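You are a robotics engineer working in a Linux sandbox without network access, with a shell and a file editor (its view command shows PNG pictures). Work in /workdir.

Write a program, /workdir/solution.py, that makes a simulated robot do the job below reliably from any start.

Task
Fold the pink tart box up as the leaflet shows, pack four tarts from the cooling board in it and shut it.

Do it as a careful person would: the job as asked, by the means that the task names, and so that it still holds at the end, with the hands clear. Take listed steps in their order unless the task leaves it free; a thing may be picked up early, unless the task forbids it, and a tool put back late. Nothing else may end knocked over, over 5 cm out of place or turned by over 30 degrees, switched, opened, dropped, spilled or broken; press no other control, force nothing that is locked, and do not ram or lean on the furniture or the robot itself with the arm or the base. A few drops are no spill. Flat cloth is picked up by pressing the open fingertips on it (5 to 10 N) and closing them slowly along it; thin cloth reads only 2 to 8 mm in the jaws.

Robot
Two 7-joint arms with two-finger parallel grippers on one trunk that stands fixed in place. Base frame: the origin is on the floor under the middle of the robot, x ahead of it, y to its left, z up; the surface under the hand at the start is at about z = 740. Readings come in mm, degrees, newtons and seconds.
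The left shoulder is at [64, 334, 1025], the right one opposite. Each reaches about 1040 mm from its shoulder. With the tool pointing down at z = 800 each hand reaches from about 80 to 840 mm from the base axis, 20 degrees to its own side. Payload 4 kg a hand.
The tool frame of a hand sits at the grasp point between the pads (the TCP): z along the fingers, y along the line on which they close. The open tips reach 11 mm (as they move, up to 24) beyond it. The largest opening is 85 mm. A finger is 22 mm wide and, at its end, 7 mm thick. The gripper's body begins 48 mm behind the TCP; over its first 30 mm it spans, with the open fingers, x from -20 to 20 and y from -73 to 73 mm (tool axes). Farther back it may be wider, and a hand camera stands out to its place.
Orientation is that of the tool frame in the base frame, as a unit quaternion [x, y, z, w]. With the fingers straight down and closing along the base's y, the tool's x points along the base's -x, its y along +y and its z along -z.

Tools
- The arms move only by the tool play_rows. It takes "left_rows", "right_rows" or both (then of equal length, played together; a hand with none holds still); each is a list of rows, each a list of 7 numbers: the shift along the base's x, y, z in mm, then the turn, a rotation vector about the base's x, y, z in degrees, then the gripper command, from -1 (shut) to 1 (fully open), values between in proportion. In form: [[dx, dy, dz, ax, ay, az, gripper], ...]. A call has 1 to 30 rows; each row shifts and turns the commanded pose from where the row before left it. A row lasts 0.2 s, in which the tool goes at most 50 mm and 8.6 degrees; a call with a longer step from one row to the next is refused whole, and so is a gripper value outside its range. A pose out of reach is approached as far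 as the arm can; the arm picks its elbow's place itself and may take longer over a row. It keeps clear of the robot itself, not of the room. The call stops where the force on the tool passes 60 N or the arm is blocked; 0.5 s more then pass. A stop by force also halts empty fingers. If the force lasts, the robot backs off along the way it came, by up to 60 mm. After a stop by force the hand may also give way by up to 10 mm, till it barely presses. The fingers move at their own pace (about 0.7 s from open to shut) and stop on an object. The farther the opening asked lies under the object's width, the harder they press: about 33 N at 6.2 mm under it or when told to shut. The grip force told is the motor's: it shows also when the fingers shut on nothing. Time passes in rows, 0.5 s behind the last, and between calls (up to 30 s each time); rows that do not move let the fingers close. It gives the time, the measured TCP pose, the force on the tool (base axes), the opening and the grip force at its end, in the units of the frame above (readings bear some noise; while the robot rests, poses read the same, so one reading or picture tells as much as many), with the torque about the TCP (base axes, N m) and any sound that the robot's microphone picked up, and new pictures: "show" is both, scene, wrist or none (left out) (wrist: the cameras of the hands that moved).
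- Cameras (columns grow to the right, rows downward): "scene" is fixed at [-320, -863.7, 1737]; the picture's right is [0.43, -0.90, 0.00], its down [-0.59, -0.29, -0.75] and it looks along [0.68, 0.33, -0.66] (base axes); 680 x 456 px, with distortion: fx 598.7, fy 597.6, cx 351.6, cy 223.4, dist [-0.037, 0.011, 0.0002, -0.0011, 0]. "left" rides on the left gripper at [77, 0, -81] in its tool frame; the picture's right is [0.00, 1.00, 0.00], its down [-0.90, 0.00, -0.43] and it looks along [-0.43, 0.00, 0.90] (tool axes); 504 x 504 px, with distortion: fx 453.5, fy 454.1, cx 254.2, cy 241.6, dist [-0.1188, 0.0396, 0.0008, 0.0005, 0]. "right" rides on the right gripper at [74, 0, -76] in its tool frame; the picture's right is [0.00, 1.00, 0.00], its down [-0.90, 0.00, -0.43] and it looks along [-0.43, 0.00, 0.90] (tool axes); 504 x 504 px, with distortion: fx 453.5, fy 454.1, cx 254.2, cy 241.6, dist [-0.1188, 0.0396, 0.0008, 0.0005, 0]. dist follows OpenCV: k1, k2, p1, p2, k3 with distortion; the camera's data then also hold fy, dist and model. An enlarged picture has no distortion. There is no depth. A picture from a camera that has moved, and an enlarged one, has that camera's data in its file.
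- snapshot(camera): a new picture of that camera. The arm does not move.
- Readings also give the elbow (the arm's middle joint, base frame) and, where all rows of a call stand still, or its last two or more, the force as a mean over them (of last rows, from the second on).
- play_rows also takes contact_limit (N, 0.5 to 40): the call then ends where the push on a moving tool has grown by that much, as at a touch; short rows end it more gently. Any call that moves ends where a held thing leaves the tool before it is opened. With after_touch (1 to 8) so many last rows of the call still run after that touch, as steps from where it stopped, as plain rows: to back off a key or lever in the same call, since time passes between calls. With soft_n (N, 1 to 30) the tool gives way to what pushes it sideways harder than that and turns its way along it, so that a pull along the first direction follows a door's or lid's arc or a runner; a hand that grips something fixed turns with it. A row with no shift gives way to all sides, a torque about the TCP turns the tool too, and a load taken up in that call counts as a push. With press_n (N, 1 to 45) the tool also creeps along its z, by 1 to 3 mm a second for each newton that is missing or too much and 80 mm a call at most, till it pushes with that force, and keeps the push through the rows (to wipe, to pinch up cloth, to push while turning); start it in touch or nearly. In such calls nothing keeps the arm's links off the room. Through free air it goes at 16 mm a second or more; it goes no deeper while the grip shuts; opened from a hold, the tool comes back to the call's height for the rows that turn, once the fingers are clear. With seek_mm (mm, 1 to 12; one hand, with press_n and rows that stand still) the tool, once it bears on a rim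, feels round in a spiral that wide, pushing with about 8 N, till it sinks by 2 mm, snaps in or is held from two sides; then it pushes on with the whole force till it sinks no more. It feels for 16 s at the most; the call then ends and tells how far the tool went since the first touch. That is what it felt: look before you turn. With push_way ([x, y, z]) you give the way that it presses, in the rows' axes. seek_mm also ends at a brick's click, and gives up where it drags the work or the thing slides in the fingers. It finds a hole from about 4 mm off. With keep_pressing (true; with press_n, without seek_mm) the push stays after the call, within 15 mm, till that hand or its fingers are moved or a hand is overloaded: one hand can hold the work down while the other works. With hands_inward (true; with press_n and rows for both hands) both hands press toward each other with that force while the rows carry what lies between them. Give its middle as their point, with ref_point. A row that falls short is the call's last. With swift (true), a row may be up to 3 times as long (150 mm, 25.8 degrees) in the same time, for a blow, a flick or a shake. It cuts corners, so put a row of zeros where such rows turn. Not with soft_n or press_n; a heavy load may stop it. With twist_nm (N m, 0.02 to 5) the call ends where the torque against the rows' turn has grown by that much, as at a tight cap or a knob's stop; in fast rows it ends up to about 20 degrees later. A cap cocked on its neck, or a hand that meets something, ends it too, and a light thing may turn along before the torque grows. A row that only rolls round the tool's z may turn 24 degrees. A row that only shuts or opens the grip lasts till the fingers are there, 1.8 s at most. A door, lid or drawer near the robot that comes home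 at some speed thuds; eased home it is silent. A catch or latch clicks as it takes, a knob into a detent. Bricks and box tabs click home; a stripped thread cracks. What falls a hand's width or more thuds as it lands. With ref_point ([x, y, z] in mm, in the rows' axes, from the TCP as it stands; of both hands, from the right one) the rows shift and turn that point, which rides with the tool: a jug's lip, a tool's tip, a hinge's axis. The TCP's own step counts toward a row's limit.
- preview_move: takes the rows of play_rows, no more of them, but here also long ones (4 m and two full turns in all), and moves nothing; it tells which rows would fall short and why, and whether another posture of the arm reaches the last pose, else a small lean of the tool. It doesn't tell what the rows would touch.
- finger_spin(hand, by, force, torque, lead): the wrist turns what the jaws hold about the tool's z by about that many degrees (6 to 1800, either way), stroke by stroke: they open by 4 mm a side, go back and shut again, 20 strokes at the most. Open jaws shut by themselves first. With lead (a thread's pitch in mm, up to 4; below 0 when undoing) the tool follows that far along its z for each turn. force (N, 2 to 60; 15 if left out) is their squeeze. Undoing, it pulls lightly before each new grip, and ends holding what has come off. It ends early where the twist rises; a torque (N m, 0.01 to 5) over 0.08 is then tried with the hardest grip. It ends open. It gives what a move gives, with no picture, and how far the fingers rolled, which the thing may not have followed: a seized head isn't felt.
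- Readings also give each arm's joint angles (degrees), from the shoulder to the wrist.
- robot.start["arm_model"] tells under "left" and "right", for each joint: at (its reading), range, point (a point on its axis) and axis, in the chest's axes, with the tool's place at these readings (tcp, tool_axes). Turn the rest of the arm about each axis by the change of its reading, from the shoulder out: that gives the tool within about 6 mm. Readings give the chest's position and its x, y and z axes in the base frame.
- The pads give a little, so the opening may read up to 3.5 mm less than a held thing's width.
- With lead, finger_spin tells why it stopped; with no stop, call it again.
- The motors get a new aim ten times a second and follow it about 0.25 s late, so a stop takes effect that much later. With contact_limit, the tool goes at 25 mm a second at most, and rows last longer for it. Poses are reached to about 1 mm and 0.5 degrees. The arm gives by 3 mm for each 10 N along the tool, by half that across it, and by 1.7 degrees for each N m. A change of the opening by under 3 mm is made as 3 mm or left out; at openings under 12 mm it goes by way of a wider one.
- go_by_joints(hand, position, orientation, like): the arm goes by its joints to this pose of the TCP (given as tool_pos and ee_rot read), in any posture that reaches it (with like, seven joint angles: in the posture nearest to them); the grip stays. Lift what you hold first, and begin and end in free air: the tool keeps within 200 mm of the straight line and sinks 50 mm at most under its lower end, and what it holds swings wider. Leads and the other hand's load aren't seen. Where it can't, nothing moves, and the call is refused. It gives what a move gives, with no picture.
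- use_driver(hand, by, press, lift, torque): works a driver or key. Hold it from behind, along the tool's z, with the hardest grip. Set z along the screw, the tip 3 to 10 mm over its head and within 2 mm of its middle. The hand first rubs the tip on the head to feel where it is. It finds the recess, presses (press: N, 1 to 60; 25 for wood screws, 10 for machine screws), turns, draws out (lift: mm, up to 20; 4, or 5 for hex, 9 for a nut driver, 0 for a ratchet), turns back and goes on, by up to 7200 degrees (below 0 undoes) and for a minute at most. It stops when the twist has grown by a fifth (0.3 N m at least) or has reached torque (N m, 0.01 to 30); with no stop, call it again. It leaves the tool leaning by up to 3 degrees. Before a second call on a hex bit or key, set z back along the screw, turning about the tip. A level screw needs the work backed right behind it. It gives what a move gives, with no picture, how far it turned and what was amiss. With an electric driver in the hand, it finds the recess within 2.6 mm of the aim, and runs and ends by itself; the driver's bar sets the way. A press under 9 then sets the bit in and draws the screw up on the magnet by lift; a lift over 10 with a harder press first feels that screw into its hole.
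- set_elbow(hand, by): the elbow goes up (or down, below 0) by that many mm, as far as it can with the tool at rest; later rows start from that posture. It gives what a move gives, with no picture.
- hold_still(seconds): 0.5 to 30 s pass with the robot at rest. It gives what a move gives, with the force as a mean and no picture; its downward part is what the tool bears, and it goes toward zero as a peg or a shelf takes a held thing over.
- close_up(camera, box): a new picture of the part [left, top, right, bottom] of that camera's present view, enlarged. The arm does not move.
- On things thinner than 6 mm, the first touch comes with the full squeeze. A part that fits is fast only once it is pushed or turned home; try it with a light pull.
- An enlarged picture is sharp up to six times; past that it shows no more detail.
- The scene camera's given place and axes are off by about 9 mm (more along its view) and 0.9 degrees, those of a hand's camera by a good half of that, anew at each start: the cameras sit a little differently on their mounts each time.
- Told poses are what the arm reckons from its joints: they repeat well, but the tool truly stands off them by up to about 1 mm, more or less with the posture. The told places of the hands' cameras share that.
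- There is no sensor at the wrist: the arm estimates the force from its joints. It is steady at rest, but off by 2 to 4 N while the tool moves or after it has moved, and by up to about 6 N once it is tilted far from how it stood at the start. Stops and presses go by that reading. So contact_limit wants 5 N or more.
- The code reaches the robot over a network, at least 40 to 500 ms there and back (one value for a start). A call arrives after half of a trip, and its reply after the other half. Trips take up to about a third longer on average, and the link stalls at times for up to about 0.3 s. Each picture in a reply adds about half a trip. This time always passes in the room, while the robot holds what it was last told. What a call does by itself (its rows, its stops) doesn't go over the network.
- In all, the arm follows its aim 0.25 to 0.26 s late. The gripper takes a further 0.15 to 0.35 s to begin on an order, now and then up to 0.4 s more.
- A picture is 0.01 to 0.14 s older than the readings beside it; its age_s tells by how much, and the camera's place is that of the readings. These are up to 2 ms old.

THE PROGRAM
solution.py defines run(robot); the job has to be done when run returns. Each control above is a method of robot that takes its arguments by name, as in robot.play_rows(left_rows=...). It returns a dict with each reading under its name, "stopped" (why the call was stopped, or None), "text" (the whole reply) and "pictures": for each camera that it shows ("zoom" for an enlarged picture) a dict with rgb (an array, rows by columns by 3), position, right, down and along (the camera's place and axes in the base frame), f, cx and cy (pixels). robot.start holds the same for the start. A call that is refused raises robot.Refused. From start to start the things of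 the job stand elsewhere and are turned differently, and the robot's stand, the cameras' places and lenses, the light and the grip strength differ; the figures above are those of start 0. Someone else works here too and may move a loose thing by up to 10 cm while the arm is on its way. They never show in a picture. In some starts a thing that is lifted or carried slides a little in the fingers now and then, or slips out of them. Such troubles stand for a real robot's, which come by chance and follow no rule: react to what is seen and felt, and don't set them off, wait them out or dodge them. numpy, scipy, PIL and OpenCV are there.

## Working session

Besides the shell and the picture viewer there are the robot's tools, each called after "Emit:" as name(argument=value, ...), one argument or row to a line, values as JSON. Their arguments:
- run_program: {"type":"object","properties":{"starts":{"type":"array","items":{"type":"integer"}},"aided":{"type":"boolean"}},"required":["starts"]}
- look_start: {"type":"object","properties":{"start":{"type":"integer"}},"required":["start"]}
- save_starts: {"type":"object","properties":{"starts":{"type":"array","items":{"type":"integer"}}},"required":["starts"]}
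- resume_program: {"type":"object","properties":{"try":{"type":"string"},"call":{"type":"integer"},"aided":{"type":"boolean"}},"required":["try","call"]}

Start 0 reads:
clock: 0.0
left_tool_pos: [376.2, 3.7, 1023.8]
left_ee_rot: [0.0, 1.0, 0.0, -0.001]
left_force: [0.0, 0.0, 0.0]
left_torque: [0.0, 0.0, 0.0]
left_width: 85.3
left_finger_force: 0.1
left_joint angles: [44.8, 21.2, -1.3, 84.3, 0.5, 74.6, 133.8]
left_elbow: [171.8, 226.9, 1416.8]
right_tool_pos: [471.3, -413.8, 1018.6]
right_ee_rot: [-0.001, 1.0, 0.0, 0.001]
right_force: [0.0, 0.0, 0.0]
right_torque: [0.0, 0.0, 0.0]
right_width: 85.3
right_finger_force: 0.0
right_joint angles: [32.6, 25.4, 65.5, 93.3, -23.6, 76.7, -143.6]
right_elbow: [221.0, -238.0, 1401.9]
chest position: [0.0, 0.1, 1024.8]
chest axes: [[1.0, 0.0, 0.0], [0.0, 1.0, 0.0], [0.0, 0.0, 1.0]]
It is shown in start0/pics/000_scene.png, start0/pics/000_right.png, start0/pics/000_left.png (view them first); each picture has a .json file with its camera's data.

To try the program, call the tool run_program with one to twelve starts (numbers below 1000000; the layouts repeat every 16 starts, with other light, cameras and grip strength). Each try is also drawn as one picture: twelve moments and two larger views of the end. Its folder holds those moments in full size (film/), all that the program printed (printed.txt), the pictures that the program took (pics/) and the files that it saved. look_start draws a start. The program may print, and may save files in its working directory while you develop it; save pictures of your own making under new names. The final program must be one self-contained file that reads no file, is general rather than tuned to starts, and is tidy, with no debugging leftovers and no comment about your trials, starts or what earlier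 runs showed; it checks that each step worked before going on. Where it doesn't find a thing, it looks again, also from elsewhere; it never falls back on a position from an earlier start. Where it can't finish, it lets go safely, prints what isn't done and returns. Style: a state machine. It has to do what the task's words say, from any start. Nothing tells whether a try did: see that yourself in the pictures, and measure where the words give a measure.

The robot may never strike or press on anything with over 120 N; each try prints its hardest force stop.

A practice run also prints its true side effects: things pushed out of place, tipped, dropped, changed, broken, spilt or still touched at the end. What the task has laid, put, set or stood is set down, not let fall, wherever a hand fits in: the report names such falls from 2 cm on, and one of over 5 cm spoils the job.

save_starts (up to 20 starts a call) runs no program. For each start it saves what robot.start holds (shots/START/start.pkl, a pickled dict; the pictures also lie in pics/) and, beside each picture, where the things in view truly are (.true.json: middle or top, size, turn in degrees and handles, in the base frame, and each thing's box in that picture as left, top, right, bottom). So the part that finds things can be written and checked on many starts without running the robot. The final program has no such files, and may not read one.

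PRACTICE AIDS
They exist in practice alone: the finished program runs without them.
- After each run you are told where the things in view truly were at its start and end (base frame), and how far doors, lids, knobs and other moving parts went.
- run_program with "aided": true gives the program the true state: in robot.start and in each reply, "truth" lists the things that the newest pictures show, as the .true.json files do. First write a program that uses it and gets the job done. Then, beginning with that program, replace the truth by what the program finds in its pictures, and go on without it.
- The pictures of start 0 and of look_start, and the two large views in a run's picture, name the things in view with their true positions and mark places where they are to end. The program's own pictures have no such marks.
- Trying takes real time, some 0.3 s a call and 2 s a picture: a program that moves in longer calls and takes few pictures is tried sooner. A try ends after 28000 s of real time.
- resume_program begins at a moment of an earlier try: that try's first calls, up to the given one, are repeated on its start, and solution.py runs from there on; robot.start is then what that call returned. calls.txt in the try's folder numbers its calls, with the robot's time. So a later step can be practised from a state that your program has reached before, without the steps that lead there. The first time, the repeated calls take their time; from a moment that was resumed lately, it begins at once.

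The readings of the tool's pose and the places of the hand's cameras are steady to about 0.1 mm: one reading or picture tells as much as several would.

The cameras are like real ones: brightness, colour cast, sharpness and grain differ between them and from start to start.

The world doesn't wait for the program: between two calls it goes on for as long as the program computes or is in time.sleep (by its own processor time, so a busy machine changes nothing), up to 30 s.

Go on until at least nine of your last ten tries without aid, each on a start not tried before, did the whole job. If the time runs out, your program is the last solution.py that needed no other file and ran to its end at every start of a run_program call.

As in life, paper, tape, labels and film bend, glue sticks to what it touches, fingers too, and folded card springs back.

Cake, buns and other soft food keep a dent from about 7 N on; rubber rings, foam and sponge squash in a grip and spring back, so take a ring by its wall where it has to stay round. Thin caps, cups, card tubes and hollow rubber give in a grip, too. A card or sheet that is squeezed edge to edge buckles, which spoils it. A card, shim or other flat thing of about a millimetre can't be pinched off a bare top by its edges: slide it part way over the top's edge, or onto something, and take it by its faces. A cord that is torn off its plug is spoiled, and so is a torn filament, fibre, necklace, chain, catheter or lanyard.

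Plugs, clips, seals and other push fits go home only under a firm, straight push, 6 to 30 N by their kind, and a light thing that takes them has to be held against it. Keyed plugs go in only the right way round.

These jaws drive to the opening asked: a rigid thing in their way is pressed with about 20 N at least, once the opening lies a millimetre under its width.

```bash
cd /workdir; ls -laR . | head -50; cat start0/pics/*.json; nproc; free -g; python3 -V
```

```text
.:
total 16
drwxr-xr-x  4 agent agent 4096 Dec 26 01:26 .
drwxr-xr-x 22 root  root  4096 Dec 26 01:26 ..
drwxr-xr-x  2 agent agent 4096 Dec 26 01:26 pics
drwxr-xr-x  3 agent agent 4096 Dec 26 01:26 start0

./pics:
total 8
drwxr-xr-x 2 agent agent 4096 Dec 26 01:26 .
drwxr-xr-x 4 agent agent 4096 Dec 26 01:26 ..

./start0:
total 12
drwxr-xr-x 3 agent agent 4096 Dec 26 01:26 .
drwxr-xr-x 4 agent agent 4096 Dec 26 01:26 ..
drwxr-xr-x 2 agent agent 4096 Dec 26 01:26 pics

./start0/pics:
total 1120
drwxr-xr-x 2 agent agent   4096 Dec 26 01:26 .
drwxr-xr-x 3 agent agent   4096 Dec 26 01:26 ..
-rw-r--r-- 1 agent agent    269 Jan  1  1970 000_left.json
-rw-r--r-- 1 agent agent 284064 Jan  1  1970 000_left.png
-rw-r--r-- 1 agent agent    274 Jan  1  1970 000_right.json
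-rw-r--r-- 1 agent agent 313401 Jan  1  1970 000_right.png
-rw-r--r-- 1 agent agent    273 Jan  1  1970 000_scene.json
-rw-r--r-- 1 agent agent 521050 Jan  1  1970 000_scene.png
{"position": [299.7, 2.9, 1105.7], "right": [-0.0002, 1.0, 0.0001], "down": [0.9037, 0.0001, 0.4282], "along": [0.4282, 0.0002, -0.9037], "f": 453.5, "cx": 254.2, "cy": 241.6, "fy": 454.1, "dist": [-0.1188, 0.0396, 0.0008, 0.0005, 0], "model": "radial", "age_s": 0.039}{"position": [397.1, -414.3, 1094.5], "right": [-0.0013, 1.0, -0.0014], "down": [0.9027, 0.0018, 0.4304], "along": [0.4304, -0.0007, -0.9027], "f": 453.5, "cx": 254.2, "cy": 241.6, "fy": 454.1, "dist": [-0.1188, 0.0396, 0.0008, 0.0005, 0], "model": "radial", "age_s": 0.044}{"position": [-320.0, -863.7, 1737.0], "right": [0.434, -0.9009, 0.0], "down": [-0.5936, -0.286, -0.7522], "along": [0.6777, 0.3265, -0.6589], "f": 598.7, "cx": 351.6, "cy": 223.4, "fy": 597.6, "dist": [-0.037, 0.011, 0.0002, -0.0011, 0], "model": "radial", "age_s": 0.052}2
               total        used        free      shared  buff/cache   available
Mem:               3           0           3           0           0           3
Swap:              0           0           0
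Python 3.13.15
```

View /workdir/start0/pics/000_scene.png

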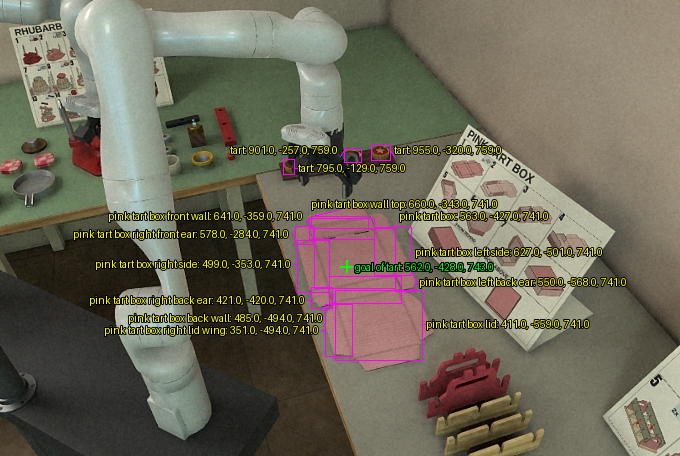

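View /workdir/start0/pics/000_right.png

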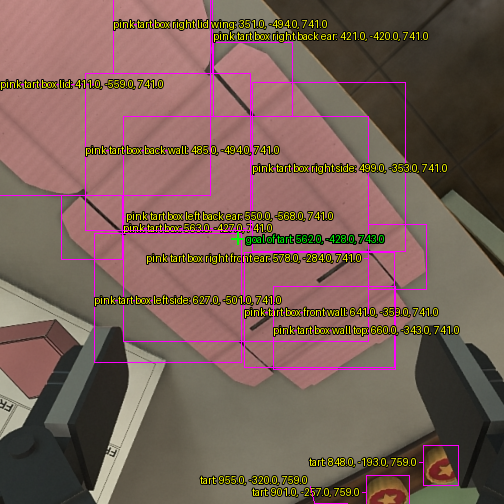

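View /workdir/start0/pics/000_left.png

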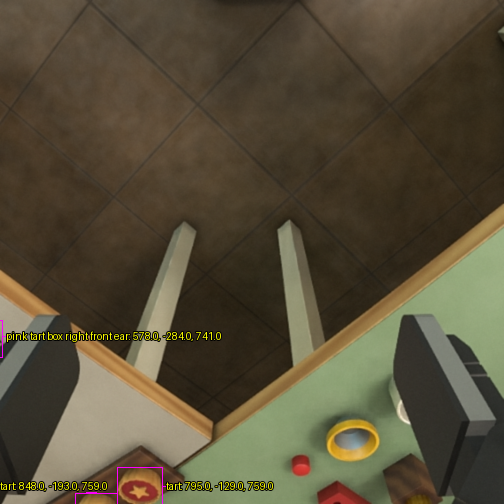

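Emit:
save_starts(
  starts=[0,1,2,3,4,5,6,7,8,9,10,11,12,13,14,15],
)

```text
shots/0: start.pkl, pics/000_scene.true.json, pics/000_right.true.json, pics/000_left.true.json
shots/1: start.pkl, pics/000_scene.true.json, pics/000_right.true.json, pics/000_left.true.json
shots/2: start.pkl, pics/000_scene.true.json, pics/000_right.true.json, pics/000_left.true.json
shots/3: start.pkl, pics/000_scene.true.json, pics/000_right.true.json, pics/000_left.true.json
shots/4: start.pkl, pics/000_scene.true.json, pics/000_right.true.json, pics/000_left.true.json
shots/5: start.pkl, pics/000_scene.true.json, pics/000_right.true.json, pics/000_left.true.json
shots/6: start.pkl, pics/000_scene.true.json, pics/000_right.true.json, pics/000_left.true.json
shots/7: start.pkl, pics/000_scene.true.json, pics/000_right.true.json, pics/000_left.true.json
shots/8: start.pkl, pics/000_scene.true.json, pics/000_right.true.json, pics/000_left.true.json
shots/9: start.pkl, pics/000_scene.true.json, pics/000_right.true.json, pics/000_left.true.json
shots/10: start.pkl, pics/000_scene.true.json, pics/000_right.true.json, pics/000_left.true.json
shots/11: start.pkl, pics/000_scene.true.json, pics/000_right.true.json, pics/000_left.true.json
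shots/12: start.pkl, pics/000_scene.true.json, pics/000_right.true.json, pics/000_left.true.json
shots/13: start.pkl, pics/000_scene.true.json, pics/000_right.true.json, pics/000_left.true.json
shots/14: start.pkl, pics/000_scene.true.json, pics/000_right.true.json, pics/000_left.true.json
shots/15: start.pkl, pics/000_scene.true.json, pics/000_right.true.json, pics/000_left.true.json
```

```bash
cd /workdir; ls -R shots/0; cat shots/0/pics/000_scene.true.json; echo; python3 -c "
import pickle,numpy as np
s=pickle.load(open('shots/0/start.pkl','rb'))
for k,v in s.items():
    if k=='pictures':
        for c,p in v.items(): print(c,{a:(b if a!='rgb' else b.shape) for a,b in p.items()})
    else: print(k,v)
"; pip list 2>/dev/null
```

```text
shots/0:
pics
start.pkl

shots/0/pics:
000_left.json
000_left.png
000_left.true.json
000_right.json
000_right.png
000_right.true.json
000_scene.json
000_scene.png
000_scene.true.json
{"time_s": 0.0, "things": [{"name": "pink tart box", "centre": [563.0, -427.0, 741.0], "size": [153.0, 163.0, 3.0], "yaw": 131.0, "tilt": 0, "foot_top_z": [740.0, 743.0], "box": [314, 228, 395, 288]}, {"name": "tart", "centre": [901.0, -257.0, 759.0], "size": [53.0, 53.0, 18.0], "yaw": 77.0, "tilt": 0, "foot_top_z": [750.0, 768.0], "box": [344, 149, 361, 162]}, {"name": "pink tart box inside", "top": [562.0, -428.0, 743.0], "size": [126.0, 126.0], "yaw": 131.0}, {"name": "tart", "centre": [795.0, -129.0, 759.0], "size": [53.0, 53.0, 18.0], "yaw": 151.0, "tilt": 0, "foot_top_z": [750.0, 768.0], "box": [283, 159, 294, 174]}, {"name": "tart", "centre": [848.0, -193.0, 759.0], "size": [53.0, 53.0, 18.0], "yaw": 114.0, "tilt": 0, "foot_top_z": [750.0, 768.0]}, {"name": "tart", "centre": [955.0, -320.0, 759.0], "size": [53.0, 53.0, 18.0], "yaw": 40.0, "tilt":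 0, "foot_top_z": [750.0, 768.0], "box": [371, 145, 390, 160]}, {"name": "pink tart box right back ear", "centre": [421.0, -420.0, 741.0], "handles": [[410.0, -435.0, 741.0]], "moves": "turns", "axis": [-0.66, 0.75, 0.0], "pivot": [439.0, -403.0, 741.0], "now": 0.0, "shut_open": [90.0, 0.0], "box": [311, 287, 332, 308]}, {"name": "pink tart box right side", "centre": [499.0, -353.0, 741.0], "moves": "turns", "axis": [0.75, 0.66, 0.0], "pivot": [513.0, -369.0, 741.0], "now": 0.0, "shut_open": [90.0, 0.0], "box": [297, 240, 329, 292]}, {"name": "pink tart box back wall", "centre": [485.0, -494.0, 741.0], "moves": "turns", "axis": [-0.66, 0.75, 0.0], "pivot": [501.0, -480.0, 741.0], "now": -0.0, "shut_open": [90.0, 0.0], "box": [329, 276, 401, 303]}, {"name": "pink tart box right lid wing", "centre": [351.0, -494.0, 741.0], "handles": [[337.0, -492.0, 741.0]], "moves": "turns", "axis": [0.75, 0.66, 0.0], "pivot": [364.0, -504.0, 741.0], "now": 0.0, "shut_open": [90.0, 0.0], "box": [325, 304, 352, 356]}, {"name": "pink tart box lid", "centre": [411.0, -559.0, 741.0], "moves": "turns", "axis": [-0.66, 0.75, 0.0], "pivot": [469.0, -508.0, 741.0], "now": 0.0, "shut_open": [90.0, 0.0], "box": [335, 290, 422, 360]}, {"name": "pink tart box right front ear", "centre": [578.0, -284.0, 741.0], "handles": [[597.0, -273.0, 741.0]], "moves": "turns", "axis": [0.66, -0.75, 0.0], "pivot": [557.0, -301.0, 741.0], "now": -0.0, "shut_open": [90.0, 0.0], "box": [295, 226, 313, 244]}, {"name": "pink tart box left back ear", "centre": [550.0, -568.0, 741.0], "handles": [[530.0, -573.0, 741.0]], "moves": "turns", "axis": [-0.66, 0.75, 0.0], "pivot": [569.0, -553.0, 741.0], "now": 0.0, "shut_open": [90.0, 0.0], "box": [395, 271, 415, 291]}, {"name": "pink tart box front wall", "centre": [641.0,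 -359.0, 741.0], "moves": "turns", "axis": [0.66, -0.75, 0.0], "pivot": [625.0, -373.0, 741.0], "now": -0.0, "shut_open": [90.0, 0.0], "box": [309, 218, 374, 239]}, {"name": "pink tart box left side", "centre": [627.0, -501.0, 741.0], "moves": "turns", "axis": [-0.75, -0.66, 0.0], "pivot": [613.0, -484.0, 741.0], "now": 0.0, "shut_open": [90.0, 0.0], "box": [374, 227, 411, 275]}, {"name": "pink tart box wall top", "centre": [660.0, -343.0, 741.0], "moves": "turns", "axis": [0.66, -0.75, 0.0], "pivot": [657.0, -345.0, 741.0], "now": 0.0, "shut_open": [90.0, 0.0], "box": [311, 216, 368, 228]}]}
stopped None
text clock: 0.0
left_tool_pos: [376.2, 3.7, 1023.8]
left_ee_rot: [0.0, 1.0, 0.0, -0.001]
left_force: [0.0, 0.0, 0.0]
left_torque: [0.0, 0.0, 0.0]
left_width: 85.3
left_finger_force: 0.1
left_joint angles: [44.8, 21.2, -1.3, 84.3, 0.5, 74.6, 133.8]
left_elbow: [171.8, 226.9, 1416.8]
right_tool_pos: [471.3, -413.8, 1018.6]
right_ee_rot: [-0.001, 1.0, 0.0, 0.001]
right_force: [0.0, 0.0, 0.0]
right_torque: [0.0, 0.0, 0.0]
right_width: 85.3
right_finger_force: 0.0
right_joint angles: [32.6, 25.4, 65.5, 93.3, -23.6, 76.7, -143.6]
right_elbow: [221.0, -238.0, 1401.9]
chest position: [0.0, 0.1, 1024.8]
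chest axes: [[1.0, 0.0, 0.0], [0.0, 1.0, 0.0], [0.0, 0.0, 1.0]]
clock 0.0
left_tool_pos [376.2, 3.7, 1023.8]
left_ee_rot [0.0, 1.0, 0.0, -0.001]
left_force [0.0, 0.0, 0.0]
left_torque [0.0, 0.0, 0.0]
left_width 85.3
left_finger_force 0.1
left_joint angles [44.8, 21.2, -1.3, 84.3, 0.5, 74.6, 133.8]
left_elbow [171.8, 226.9, 1416.8]
right_tool_pos [471.3, -413.8, 1018.6]
right_ee_rot [-0.001, 1.0, 0.0, 0.001]
right_force [0.0, 0.0, 0.0]
right_torque [0.0, 0.0, 0.0]
right_width 85.3
right_finger_force 0.0
right_joint angles [32.6, 25.4, 65.5, 93.3, -23.6, 76.7, -143.6]
right_elbow [221.0, -238.0, 1401.9]
chest position [0.0, 0.1, 1024.8]
chest axes [[1.0, 0.0, 0.0], [0.0, 1.0, 0.0], [0.0, 0.0, 1.0]]
scene {'position': array([-320. , -863.7, 1737. ]), 'right': array([ 0.434 , -0.9009,  0.    ]), 'down': array([-0.5936, -0.286 , -0.7522]), 'along': array([ 0.6777,  0.3265, -0.6589]), 'f': 598.7, 'cx': 351.6, 'cy': 223.4, 'fy': 597.6, 'dist': array([-0.037 ,  0.011 ,  0.0002, -0.0011,  0.    ]), 'model': 'radial', 'age_s': 0.052, 'rgb': (456, 680, 3)}
right {'position': array([ 397.1, -414.3, 1094.5]), 'right': array([-0.0013,  1.    , -0.0014]), 'down': array([0.9027, 0.0018, 0.4304]), 'along': array([ 4.304e-01, -7.000e-04, -9.027e-01]), 'f': 453.5, 'cx': 254.2, 'cy': 241.6, 'fy': 454.1, 'dist': array([-0.1188,  0.0396,  0.0008,  0.0005,  0.    ]), 'model': 'radial', 'age_s': 0.044, 'rgb': (504, 504, 3)}
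left {'position': array([ 299.7,    2.9, 1105.7]), 'right': array([-2.e-04,  1.e+00,  1.e-04]), 'down': array([9.037e-01, 1.000e-04, 4.282e-01]), 'along': array([ 4.282e-01,  2.000e-04, -9.037e-01]), 'f': 453.5, 'cx': 254.2, 'cy': 241.6, 'fy': 454.1, 'dist': array([-0.1188,  0.0396,  0.0008,  0.0005,  0.    ]), 'model': 'radial', 'age_s': 0.039, 'rgb': (504, 504, 3)}
arm_model {'left': {'at': [44.8, 21.2, -1.31, 84.29, 0.47, 74.6, 133.83], 'range': [[-175.0, 175.0], [-126.0, 126.0], [-175.0, 175.0], [2.0, 145.0], [-175.0, 175.0], [-117.0, 117.0], [-175.0, 175.0]], 'point': [[60.0, 330.0, -128.4], [63.8, 333.8, 0.0], [122.3, 284.7, 196.1], [171.7, 226.7, 392.3], [306.2, 77.4, 336.7], [376.8, 3.6, 308.4], [376.5, 3.7, 141.0]], 'axis': [[0.0, 0.0, -1.0], [0.7047, 0.7095, 0.0], [0.2566, -0.2549, 0.9323], [0.7196, 0.6943, -0.0083], [0.6676, -0.695, -0.267], [0.7211, 0.6928, -0.0004], [-0.0014, 0.0008, -1.0]], 'slides': [False, False, False, False, False, False, False], 'tcp': [376.3, 3.8, -1.1], 'tool_axes': [[-1.0, -0.0004, 0.0014], [-0.0004, 1.0, 0.0008], [-0.0014, 0.0008, -1.0]]}, 'right': {'at': [32.63, 25.38, 65.51, 93.26, -23.61, 76.7, -143.59], 'range': [[-175.0, 175.0], [-126.0, 126.0], [-175.0, 175.0], [2.0, 145.0], [-175.0, 175.0], [-117.0, 117.0], [-175.0, 175.0]], 'point': [[60.0, -330.0, -128.4], [62.9, -334.5, 0.0], [142.3, -291.3, 190.1], [221.2, -237.6, 377.7], [387.7, -352.7, 327.5], [470.8, -413.7, 303.3], [471.1, -413.7, 135.8]], 'axis': [[0.0, 0.0, 1.0], [-0.5393, 0.8421, 0.0], [-0.3609, -0.2311, -0.9035], [0.4689, 0.7925, -0.39], [-0.7843, 0.5766, 0.2287], [0.5923, 0.8057, -0.0001], [-0.001, 0.0008, 1.0]], 'slides': [False, False, False, False, False, False, False], 'tcp': [471.2, -413.8, -6.2], 'tool_axes': [[-1.0, -0.0015, -0.001], [-0.0015, 1.0, -0.0008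], [0.001, -0.0008, -1.0]]}}
```

```bash
cd /workdir; mkdir -p v; python3 -c "
from PIL import Image
for g in range(4):
    im=Image.new('RGB',(1360,912))
    for i in range(4):
        im.paste(Image.open(f'shots/{g*4+i}/pics/000_scene.png'),((i%2)*680,(i//2)*456))
    im.save(f'v/scenes{g}.png')
"
```

```text
(no output)
```

View /workdir/v/scenes0.png

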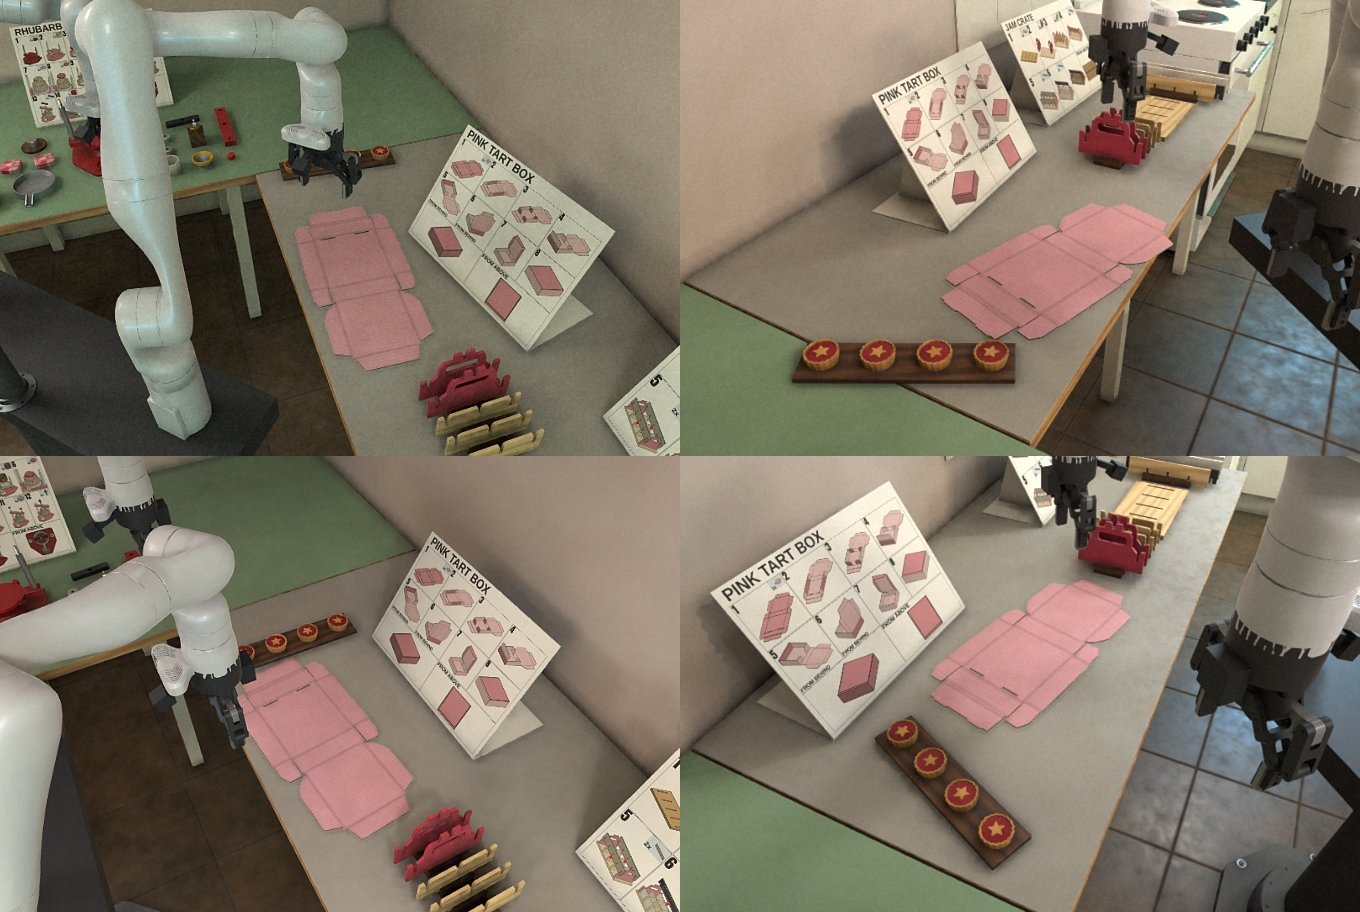

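View /workdir/v/scenes1.png

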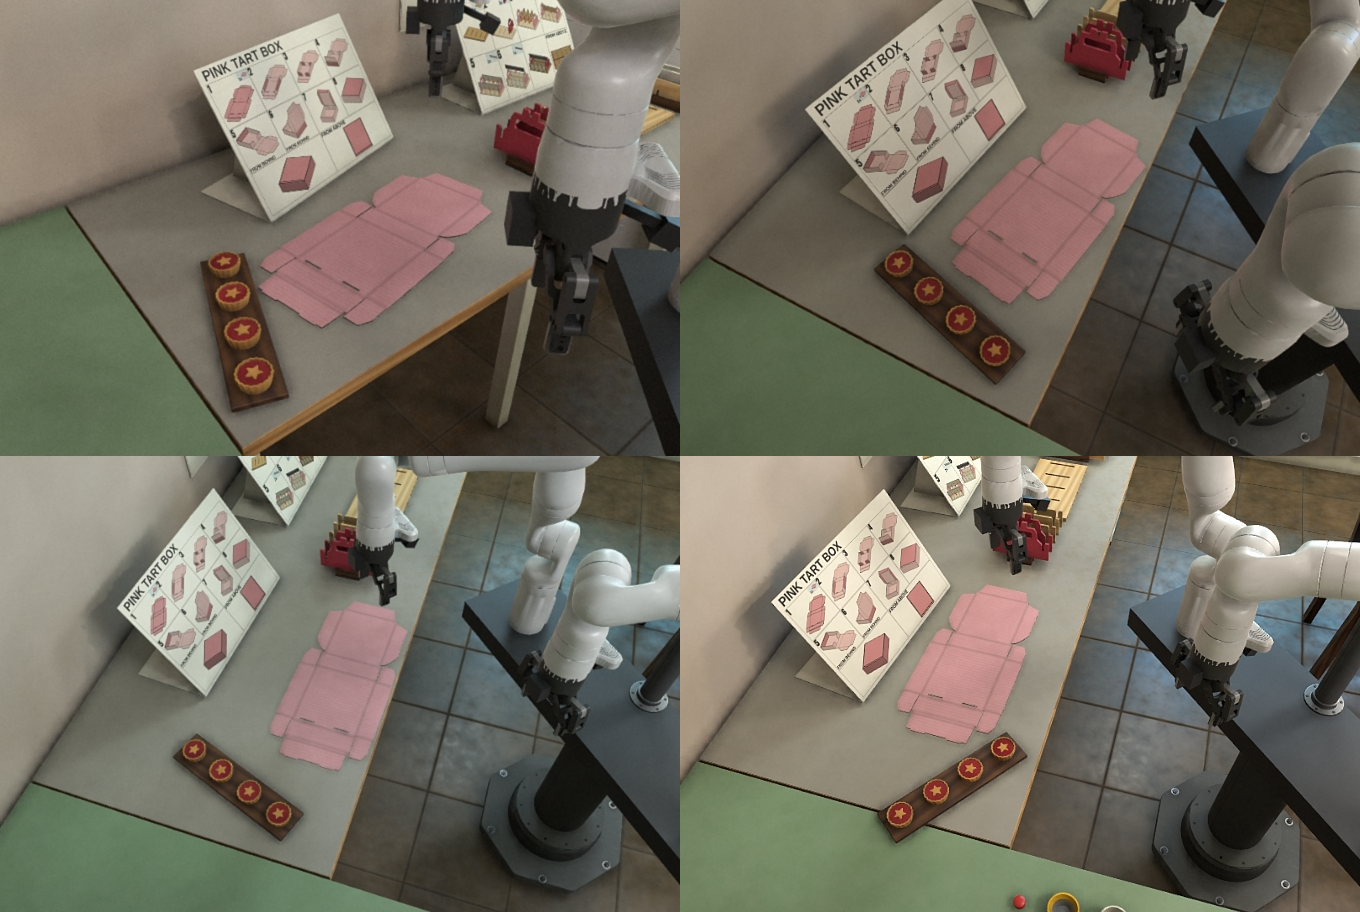

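View /workdir/v/scenes2.png

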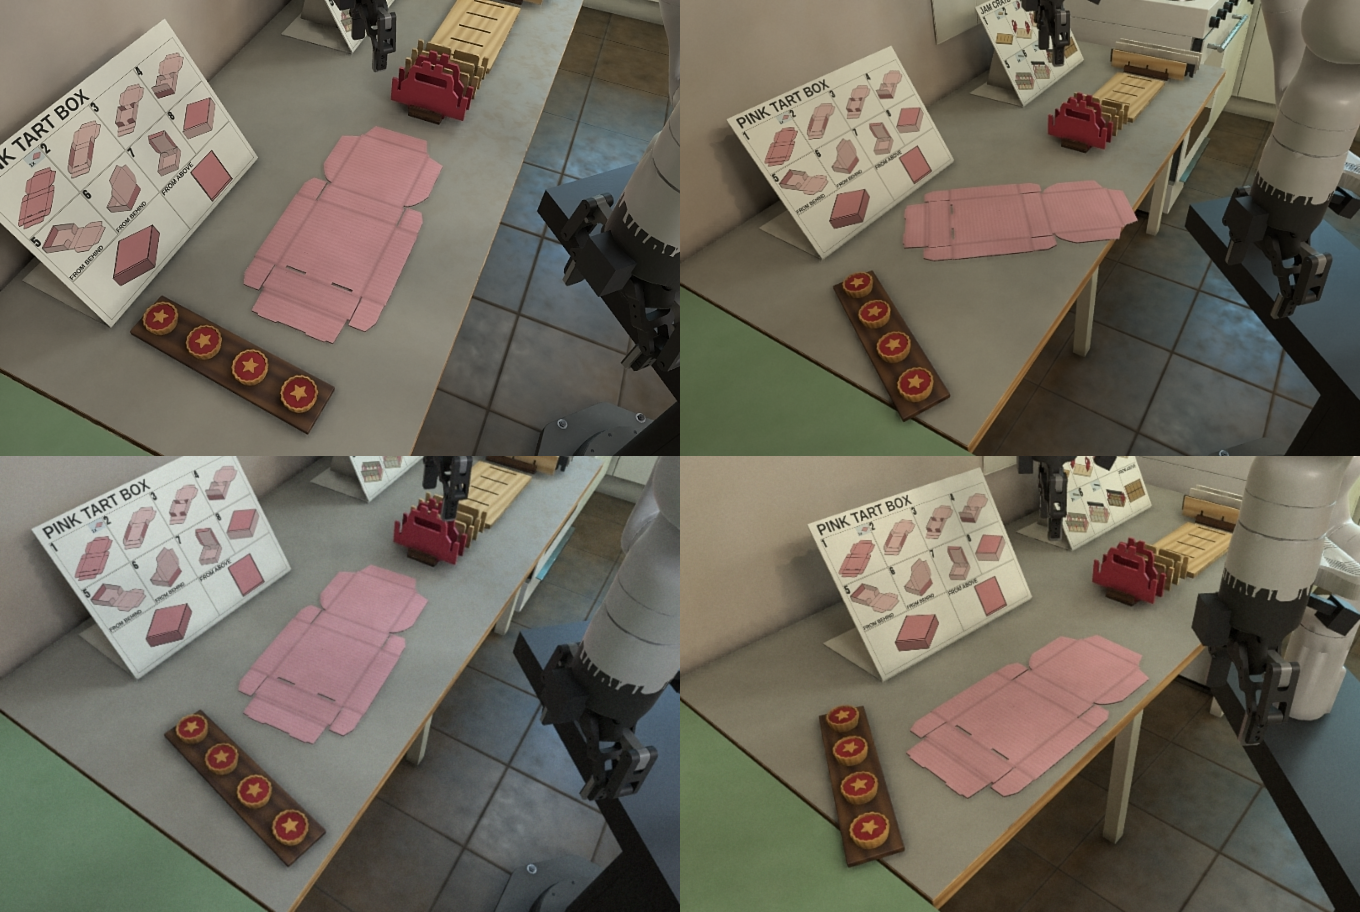

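View /workdir/v/scenes3.png

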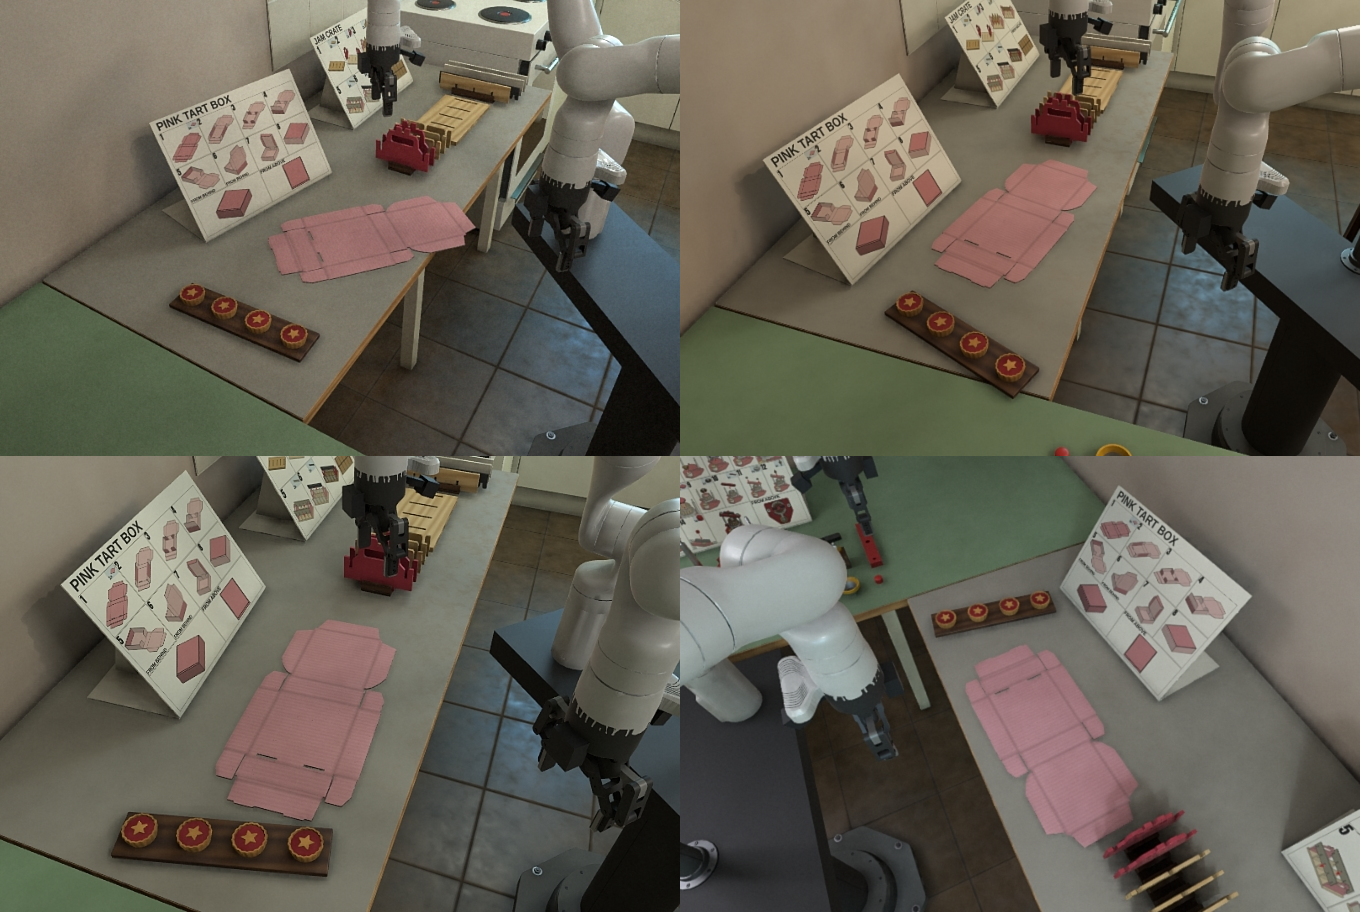

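```bash
cd /workdir; cat > tab.py <<'E'
import pickle,json,numpy as np
for i in range(16):
    s=pickle.load(open(f'shots/{i}/start.pkl','rb'))
    th={}
    tarts=[]
    for c in ['scene','left','right']:
        for t in json.load(open(f'shots/{i}/pics/000_{c}.true.json'))['things']:
            if t['name']=='tart':
                if t['centre'] not in tarts: tarts.append(t['centre'])
            else: th[t['name']]=t
    b=th['pink tart box']
    print(i,b['centre'],b['size'],b['yaw'],'L',s['left_tool_pos'],'R',s['right_tool_pos'],'chest',s['chest position'])
    print('    tarts',tarts, 'cam',s['pictures']['scene']['position'], round(s['pictures']['scene']['f']))
    if i in(3,8,14):
        a=np.radians(b['yaw']);R=np.array([[np.cos(a),np.sin(a)],[-np.sin(a),np.cos(a)]])
        for n,t in th.items():
            f=lambda p:np.round(np.r_[R@(np.array(p[:2])-b['centre'][:2]),p[2]],0)
            print('      ',n,{k:(f(v) if k in('centre','pivot','top') else [f(x) for x in v] if k=='handles' else np.round(R@v[:2],2) if k=='axis' else v) for k,v in t.items() if k not in('name','box','moves')})
E
python3 tab.py
cat > solution.py <<'E'
import numpy as np
from PIL import Image
def run(robot):
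    for i,b in enumerate([[0,60,110,170],[70,30,180,140],[130,10,240,120],[20,170,130,280],[80,130,190,240],[130,90,240,200],[80,200,190,310],[160,120,270,230],[0,0,300,330]]):
        r=robot.close_up(camera='scene',box=b)
    print(r.keys(), r['text'])
    print({k:v for k,v in r['pictures']['zoom'].items() if k!='rgb'}, r['pictures']['zoom']['rgb'].shape)
    print([x for x in dir(robot) if not x.startswith('_')])
E
```

```text
0 [563.0, -427.0, 741.0] [153.0, 163.0, 3.0] 131.0 L [376.2, 3.7, 1023.8] R [471.3, -413.8, 1018.6] chest [0.0, 0.1, 1024.8]
    tarts [[901.0, -257.0, 759.0], [795.0, -129.0, 759.0], [848.0, -193.0, 759.0], [955.0, -320.0, 759.0]] cam [-320.  -863.7 1737. ] 599
1 [614.0, -383.0, 741.0] [153.0, 163.0, 3.0] 117.0 L [457.1, 46.1, 994.9] R [463.9, -444.8, 1024.2] chest [-0.1, 0.1, 1024.7]
    tarts [[832.0, -213.0, 759.0], [912.0, -236.0, 759.0], [752.0, -190.0, 759.0], [992.0, -259.0, 759.0]] cam [ 878.   447.4 1400. ] 599
2 [645.0, 78.0, 741.0] [153.0, 163.0, 3.0] -175.0 L [450.4, 304.3, 1076.7] R [451.4, -89.5, 1036.0] chest [0.0, 0.1, 1024.8]
    tarts [[762.0, 302.0, 759.0], [679.0, 304.0, 759.0], [596.0, 305.0, 759.0], [845.0, 301.0, 759.0]] cam [ 349.1 -693.2 1774.5] 599
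3 [595.0, -510.0, 741.0] [153.0, 163.0, 3.0] 122.0 L [543.1, -5.9, 1067.3] R [465.9, -569.7, 973.6] chest [-0.0, 0.0, 1024.9]
    tarts [[779.0, -236.0, 759.0], [748.0, -159.0, 759.0], [843.0, -389.0, 759.0], [811.0, -312.0, 759.0]] cam [ 819.7  209.5 1464.3] 526
       pink tart box {'centre': array([  0.,   0., 741.]), 'size': [153.0, 163.0, 3.0], 'yaw': 122.0, 'tilt': 0, 'foot_top_z': [740.0, 743.0]}
       pink tart box inside {'top': array([ -0.,   1., 743.]), 'size': [126.0, 126.0], 'yaw': 122.0}
       pink tart box back wall {'centre': array([ -0., 104., 741.]), 'axis': array([ 1., -0.]), 'pivot': array([  0.,  81., 741.]), 'now': -0.0, 'shut_open': [90.0, 0.0]}
       pink tart box lid {'centre': array([ -0., 202., 741.]), 'axis': array([ 1., -0.]), 'pivot': array([  0., 125., 741.]), 'now': 0.0, 'shut_open': [90.0, 0.0]}
       pink tart box right back ear {'centre': array([ 98., 103., 741.]), 'handles': [array([ 94., 120., 741.])], 'axis': array([ 1., -0.]), 'pivot': array([ 99.,  79., 741.]), 'now': 0.0, 'shut_open': [90.0, 0.0]}
       pink tart box right lid wing {'centre': array([ 89., 204., 741.]), 'handles': [array([ 99., 214., 741.])], 'axis': array([-0., -1.]), 'pivot': array([ 72., 202., 741.]), 'now': 0.0, 'shut_open': [90.0, 0.0]}
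       pink tart box left back ear {'centre': array([-98., 103., 741.]), 'handles': [array([-90., 121., 741.])], 'axis': array([ 1., -0.]), 'pivot': array([-99.,  78., 741.]), 'now': 0.0, 'shut_open': [90.0, 0.0]}
       pink tart box left lid wing {'centre': array([-88., 205., 741.]), 'handles': [array([-99., 214., 741.])], 'axis': array([0., 1.]), 'pivot': array([-72., 202., 741.]), 'now': 0.0, 'shut_open': [90.0, 0.0]}
       pink tart box lid flap {'centre': array([  0., 295., 741.]), 'handles': [array([  1., 305., 741.])], 'axis': array([ 1., -0.]), 'pivot': array([  0., 278., 741.]), 'now': 0.0, 'shut_open': [90.0, 0.0]}
       pink tart box right side {'centre': array([ 98.,   0., 741.]), 'axis': array([-0., -1.]), 'pivot': array([ 76.,  -1., 741.]), 'now': 0.0, 'shut_open': [90.0, 0.0]}
       pink tart box left side {'centre': array([-99.,   0., 741.]), 'axis': array([0., 1.]), 'pivot': array([-76.,   1., 741.]), 'now': 0.0, 'shut_open': [90.0, 0.0]}
       crate end {'centre': array([-24., 378., 810.]), 'size': [6.0, 160.0, 125.0], 'yaw': -135.0, 'tilt': 0, 'foot_top_z': [748.0, 873.0]}
4 [597.0, -400.0, 741.0] [153.0, 163.0, 3.0] 146.0 L [375.0, -31.3, 980.1] R [486.9, -573.6, 991.4] chest [-0.0, -0.1, 1024.9]
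    tarts [[779.0, -252.0, 759.0], [815.0, -327.0, 759.0], [743.0, -177.0, 759.0], [707.0, -102.0, 759.0]] cam [ 503.7  415.7 1390.7] 599
5 [600.0, -334.0, 741.0] [153.0, 163.0, 3.0] 124.0 L [537.0, 79.4, 1011.2] R [423.5, -340.4, 1069.9] chest [-0.2, -0.1, 1024.7]
    tarts [[875.0, -315.0, 759.0], [834.0, -242.0, 759.0], [794.0, -170.0, 759.0], [753.0, -98.0, 759.0]] cam [ 777.   174.2 1584.8] 496
6 [612.0, -343.0, 741.0] [153.0, 163.0, 3.0] 134.0 L [375.0, 27.3, 1048.9] R [474.4, -409.8, 999.8] chest [-0.1, -0.0, 1024.8]
    tarts [[917.0, -282.0, 759.0], [882.0, -207.0, 759.0], [953.0, -357.0, 759.0], [846.0, -132.0, 759.0]] cam [ 907.3  367.  1938.8] 599
7 [636.0, -464.0, 741.0] [153.0, 163.0, 3.0] 134.0 L [376.0, -11.5, 1014.0] R [511.5, -468.5, 1054.9] chest [-0.0, 0.0, 1024.8]
    tarts [[897.0, -195.0, 759.0], [733.0, -220.0, 759.0], [815.0, -207.0, 759.0], [651.0, -232.0, 759.0]] cam [ 923.6  382.2 1852.8] 599
8 [576.0, -472.0, 741.0] [153.0, 163.0, 3.0] 136.0 L [453.5, -74.6, 1081.5] R [464.7, -631.3, 1010.9] chest [-0.1, 0.0, 1025.0]
    tarts [[826.0, -357.0, 759.0], [881.0, -419.0, 759.0], [772.0, -294.0, 759.0], [717.0, -232.0, 759.0]] cam [ 765.6   96.7 1549. ] 571
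       pink tart box {'centre': array([  0.,   0., 741.]), 'size': [153.0, 163.0, 3.0], 'yaw': 136.0, 'tilt': 0, 'foot_top_z': [740.0, 743.0]}
       pink tart box inside {'top': array([  0.,   3., 743.]), 'size': [126.0, 126.0], 'yaw': 136.0}
       pink tart box lid {'centre': array([ -0., 202., 741.]), 'axis': array([1., 0.]), 'pivot': array([  0., 125., 741.]), 'now': 0.0, 'shut_open': [90.0, 0.0]}
       pink tart box left lid wing {'centre': array([-89., 205., 741.]), 'handles': [array([-100.,  214.,  741.])], 'axis': array([-0.,  1.]), 'pivot': array([-72., 201., 741.]), 'now': 0.0, 'shut_open': [90.0, 0.0]}
       pink tart box back wall {'centre': array([ -0., 104., 741.]), 'axis': array([1., 0.]), 'pivot': array([  0.,  82., 741.]), 'now': -0.0, 'shut_open': [90.0, 0.0]}
       pink tart box lid flap {'centre': array([ -0., 296., 741.]), 'handles': [array([ -0., 306., 741.])], 'axis': array([1., 0.]), 'pivot': array([ -0., 278., 741.]), 'now': 0.0, 'shut_open': [90.0, 0.0]}
       pink tart box left back ear {'centre': array([-98., 103., 741.]), 'handles': [array([-89., 121., 741.])], 'axis': array([1., 0.]), 'pivot': array([-99.,  78., 741.]), 'now': 0.0, 'shut_open': [90.0, 0.0]}
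       pink tart box right lid wing {'centre': array([ 88., 205., 741.]), 'handles': [array([ 99., 215., 741.])], 'axis': array([ 0., -1.]), 'pivot': array([ 72., 202., 741.]), 'now': 0.0, 'shut_open': [90.0, 0.0]}
       crate end {'centre': array([ 29., 425., 810.]), 'size': [6.0, 160.0, 125.0], 'yaw': -135.0, 'tilt': 0, 'foot_top_z': [748.0, 873.0]}
       pink tart box right back ear {'centre': array([ 98., 103., 741.]), 'handles': [array([ 94., 121., 741.])], 'axis': array([1., 0.]), 'pivot': array([ 99.,  79., 741.]), 'now': 0.0, 'shut_open': [90.0, 0.0]}
       pink tart box left side {'centre': array([-98.,   0., 741.]), 'axis': array([-0.,  1.]), 'pivot': array([-76.,  -0., 741.]), 'now': 0.0, 'shut_open': [90.0, 0.0]}
9 [602.0, -534.0, 741.0] [153.0, 163.0, 3.0] 83.0 L [376.1, -12.1, 989.8] R [447.3, -605.3, 1061.8] chest [-0.1, 0.1, 1024.7]
    tarts [[844.0, -305.0, 759.0], [792.0, -147.0, 759.0], [818.0, -226.0, 759.0], [870.0, -383.0, 759.0]] cam [ 744.6  331.  1413. ] 524
10 [564.0, -453.0, 741.0] [153.0, 163.0, 3.0] 141.0 L [375.9, -19.3, 1030.8] R [380.7, -460.2, 1065.2] chest [0.2, -0.0, 1024.9]
    tarts [[765.0, -262.0, 759.0], [719.0, -193.0, 759.0], [674.0, -124.0, 759.0], [811.0, -331.0, 759.0]] cam [ 655.1  225.7 1483.7] 530
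11 [570.0, -336.0, 741.0] [153.0, 163.0, 3.0] 132.0 L [376.6, -7.1, 1029.8] R [495.8, -474.7, 1036.0] chest [0.0, 0.0, 1024.8]
    tarts [[784.0, -108.0, 759.0], [806.0, -188.0, 759.0], [828.0, -268.0, 759.0], [851.0, -348.0, 759.0]] cam [ 642.8  441.2 1415.9] 599
12 [617.0, -430.0, 741.0] [153.0, 163.0, 3.0] 94.0 L [376.2, -6.1, 1005.2] R [494.0, -566.9, 1016.9] chest [-0.1, 0.1, 1024.9]
    tarts [[976.0, -312.0, 759.0], [791.0, -145.0, 759.0], [852.0, -201.0, 759.0], [914.0, -257.0, 759.0]] cam [ 877.5  658.2 1630.5] 599
13 [580.0, -447.0, 741.0] [153.0, 163.0, 3.0] 123.0 L [457.7, 42.8, 986.5] R [427.5, -458.2, 1072.3] chest [-0.0, 0.1, 1024.8]
    tarts [[775.0, -155.0, 759.0], [848.0, -304.0, 759.0], [812.0, -230.0, 759.0], [739.0, -81.0, 759.0]] cam [1002.6  521.3 1603.2] 599
14 [633.0, -370.0, 741.0] [153.0, 163.0, 3.0] 139.0 L [458.2, 41.9, 980.1] R [473.8, -425.4, 1028.9] chest [0.1, -0.1, 1024.9]
    tarts [[720.0, -148.0, 759.0], [936.0, -274.0, 759.0], [792.0, -190.0, 759.0], [864.0, -232.0, 759.0]] cam [ 866.9  284.2 1531.9] 599
       pink tart box {'centre': array([  0.,   0., 741.]), 'size': [153.0, 163.0, 3.0], 'yaw': 139.0, 'tilt': 0, 'foot_top_z': [740.0, 743.0]}
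       pink tart box inside {'top': array([  0.,   1., 743.]), 'size': [126.0, 126.0], 'yaw': 139.0}
       pink tart box right back ear {'centre': array([ 98., 102., 741.]), 'handles': [array([ 94., 120., 741.])], 'axis': array([ 1.  , -0.01]), 'pivot': array([ 99.,  78., 741.]), 'now': 0.0, 'shut_open': [90.0, 0.0]}
       pink tart box right lid wing {'centre': array([ 89., 204., 741.]), 'handles': [array([ 99., 214., 741.])], 'axis': array([-0.01, -1.  ]), 'pivot': array([ 73., 201., 741.]), 'now': 0.0, 'shut_open': [90.0, 0.0]}
       pink tart box back wall {'centre': array([  0., 103., 741.]), 'axis': array([ 1.  , -0.01]), 'pivot': array([  0.,  82., 741.]), 'now': -0.0, 'shut_open': [90.0, 0.0]}
       pink tart box lid {'centre': array([  1., 202., 741.]), 'axis': array([ 1.  , -0.01]), 'pivot': array([  0., 125., 741.]), 'now': 0.0, 'shut_open': [90.0, 0.0]}
       pink tart box right side {'centre': array([ 98.,  -1., 741.]), 'axis': array([-0.01, -1.  ]), 'pivot': array([ 77.,   0., 741.]), 'now': 0.0, 'shut_open': [90.0, 0.0]}
       pink tart box lid flap {'centre': array([  1., 295., 741.]), 'handles': [array([  1., 305., 741.])], 'axis': array([ 1.  , -0.01]), 'pivot': array([  1., 278., 741.]), 'now': 0.0, 'shut_open': [90.0, 0.0]}
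       pink tart box left lid wing {'centre': array([-88., 205., 741.]), 'handles': [array([-98., 214., 741.])], 'axis': array([0.01, 1.  ]), 'pivot': array([-72., 201., 741.]), 'now': 0.0, 'shut_open': [90.0, 0.0]}
       pink tart box left back ear {'centre': array([-98., 103., 741.]), 'handles': [array([-89., 121., 741.])], 'axis': array([ 1.  , -0.01]), 'pivot': array([-99.,  78., 741.]), 'now': 0.0, 'shut_open': [90.0, 0.0]}
       juice cup {'centre': array([ 397., -478.,  758.]), 'size': [54.0, 54.0, 36.0], 'yaw': -45.0, 'tilt': 0, 'foot_top_z': [740.0, 776.0]}
       juice strainer {'centre': array([ 307., -472.,  753.]), 'size': [57.0, 57.0, 26.0], 'yaw': -45.0, 'tilt': 0, 'foot_top_z': [740.0, 766.0]}
15 [663.0, 34.0, 741.0] [153.0, 163.0, 3.0] -178.0 L [463.5, 426.0, 1053.8] R [373.5, -43.8, 1022.9] chest [0.0, -0.0, 1024.8]
    tarts [[734.0, 330.0, 759.0], [570.0, 358.0, 759.0], [815.0, 316.0, 759.0], [652.0, 344.0, 759.0]] cam [ 445.7 -409.8 1591.9] 441
```

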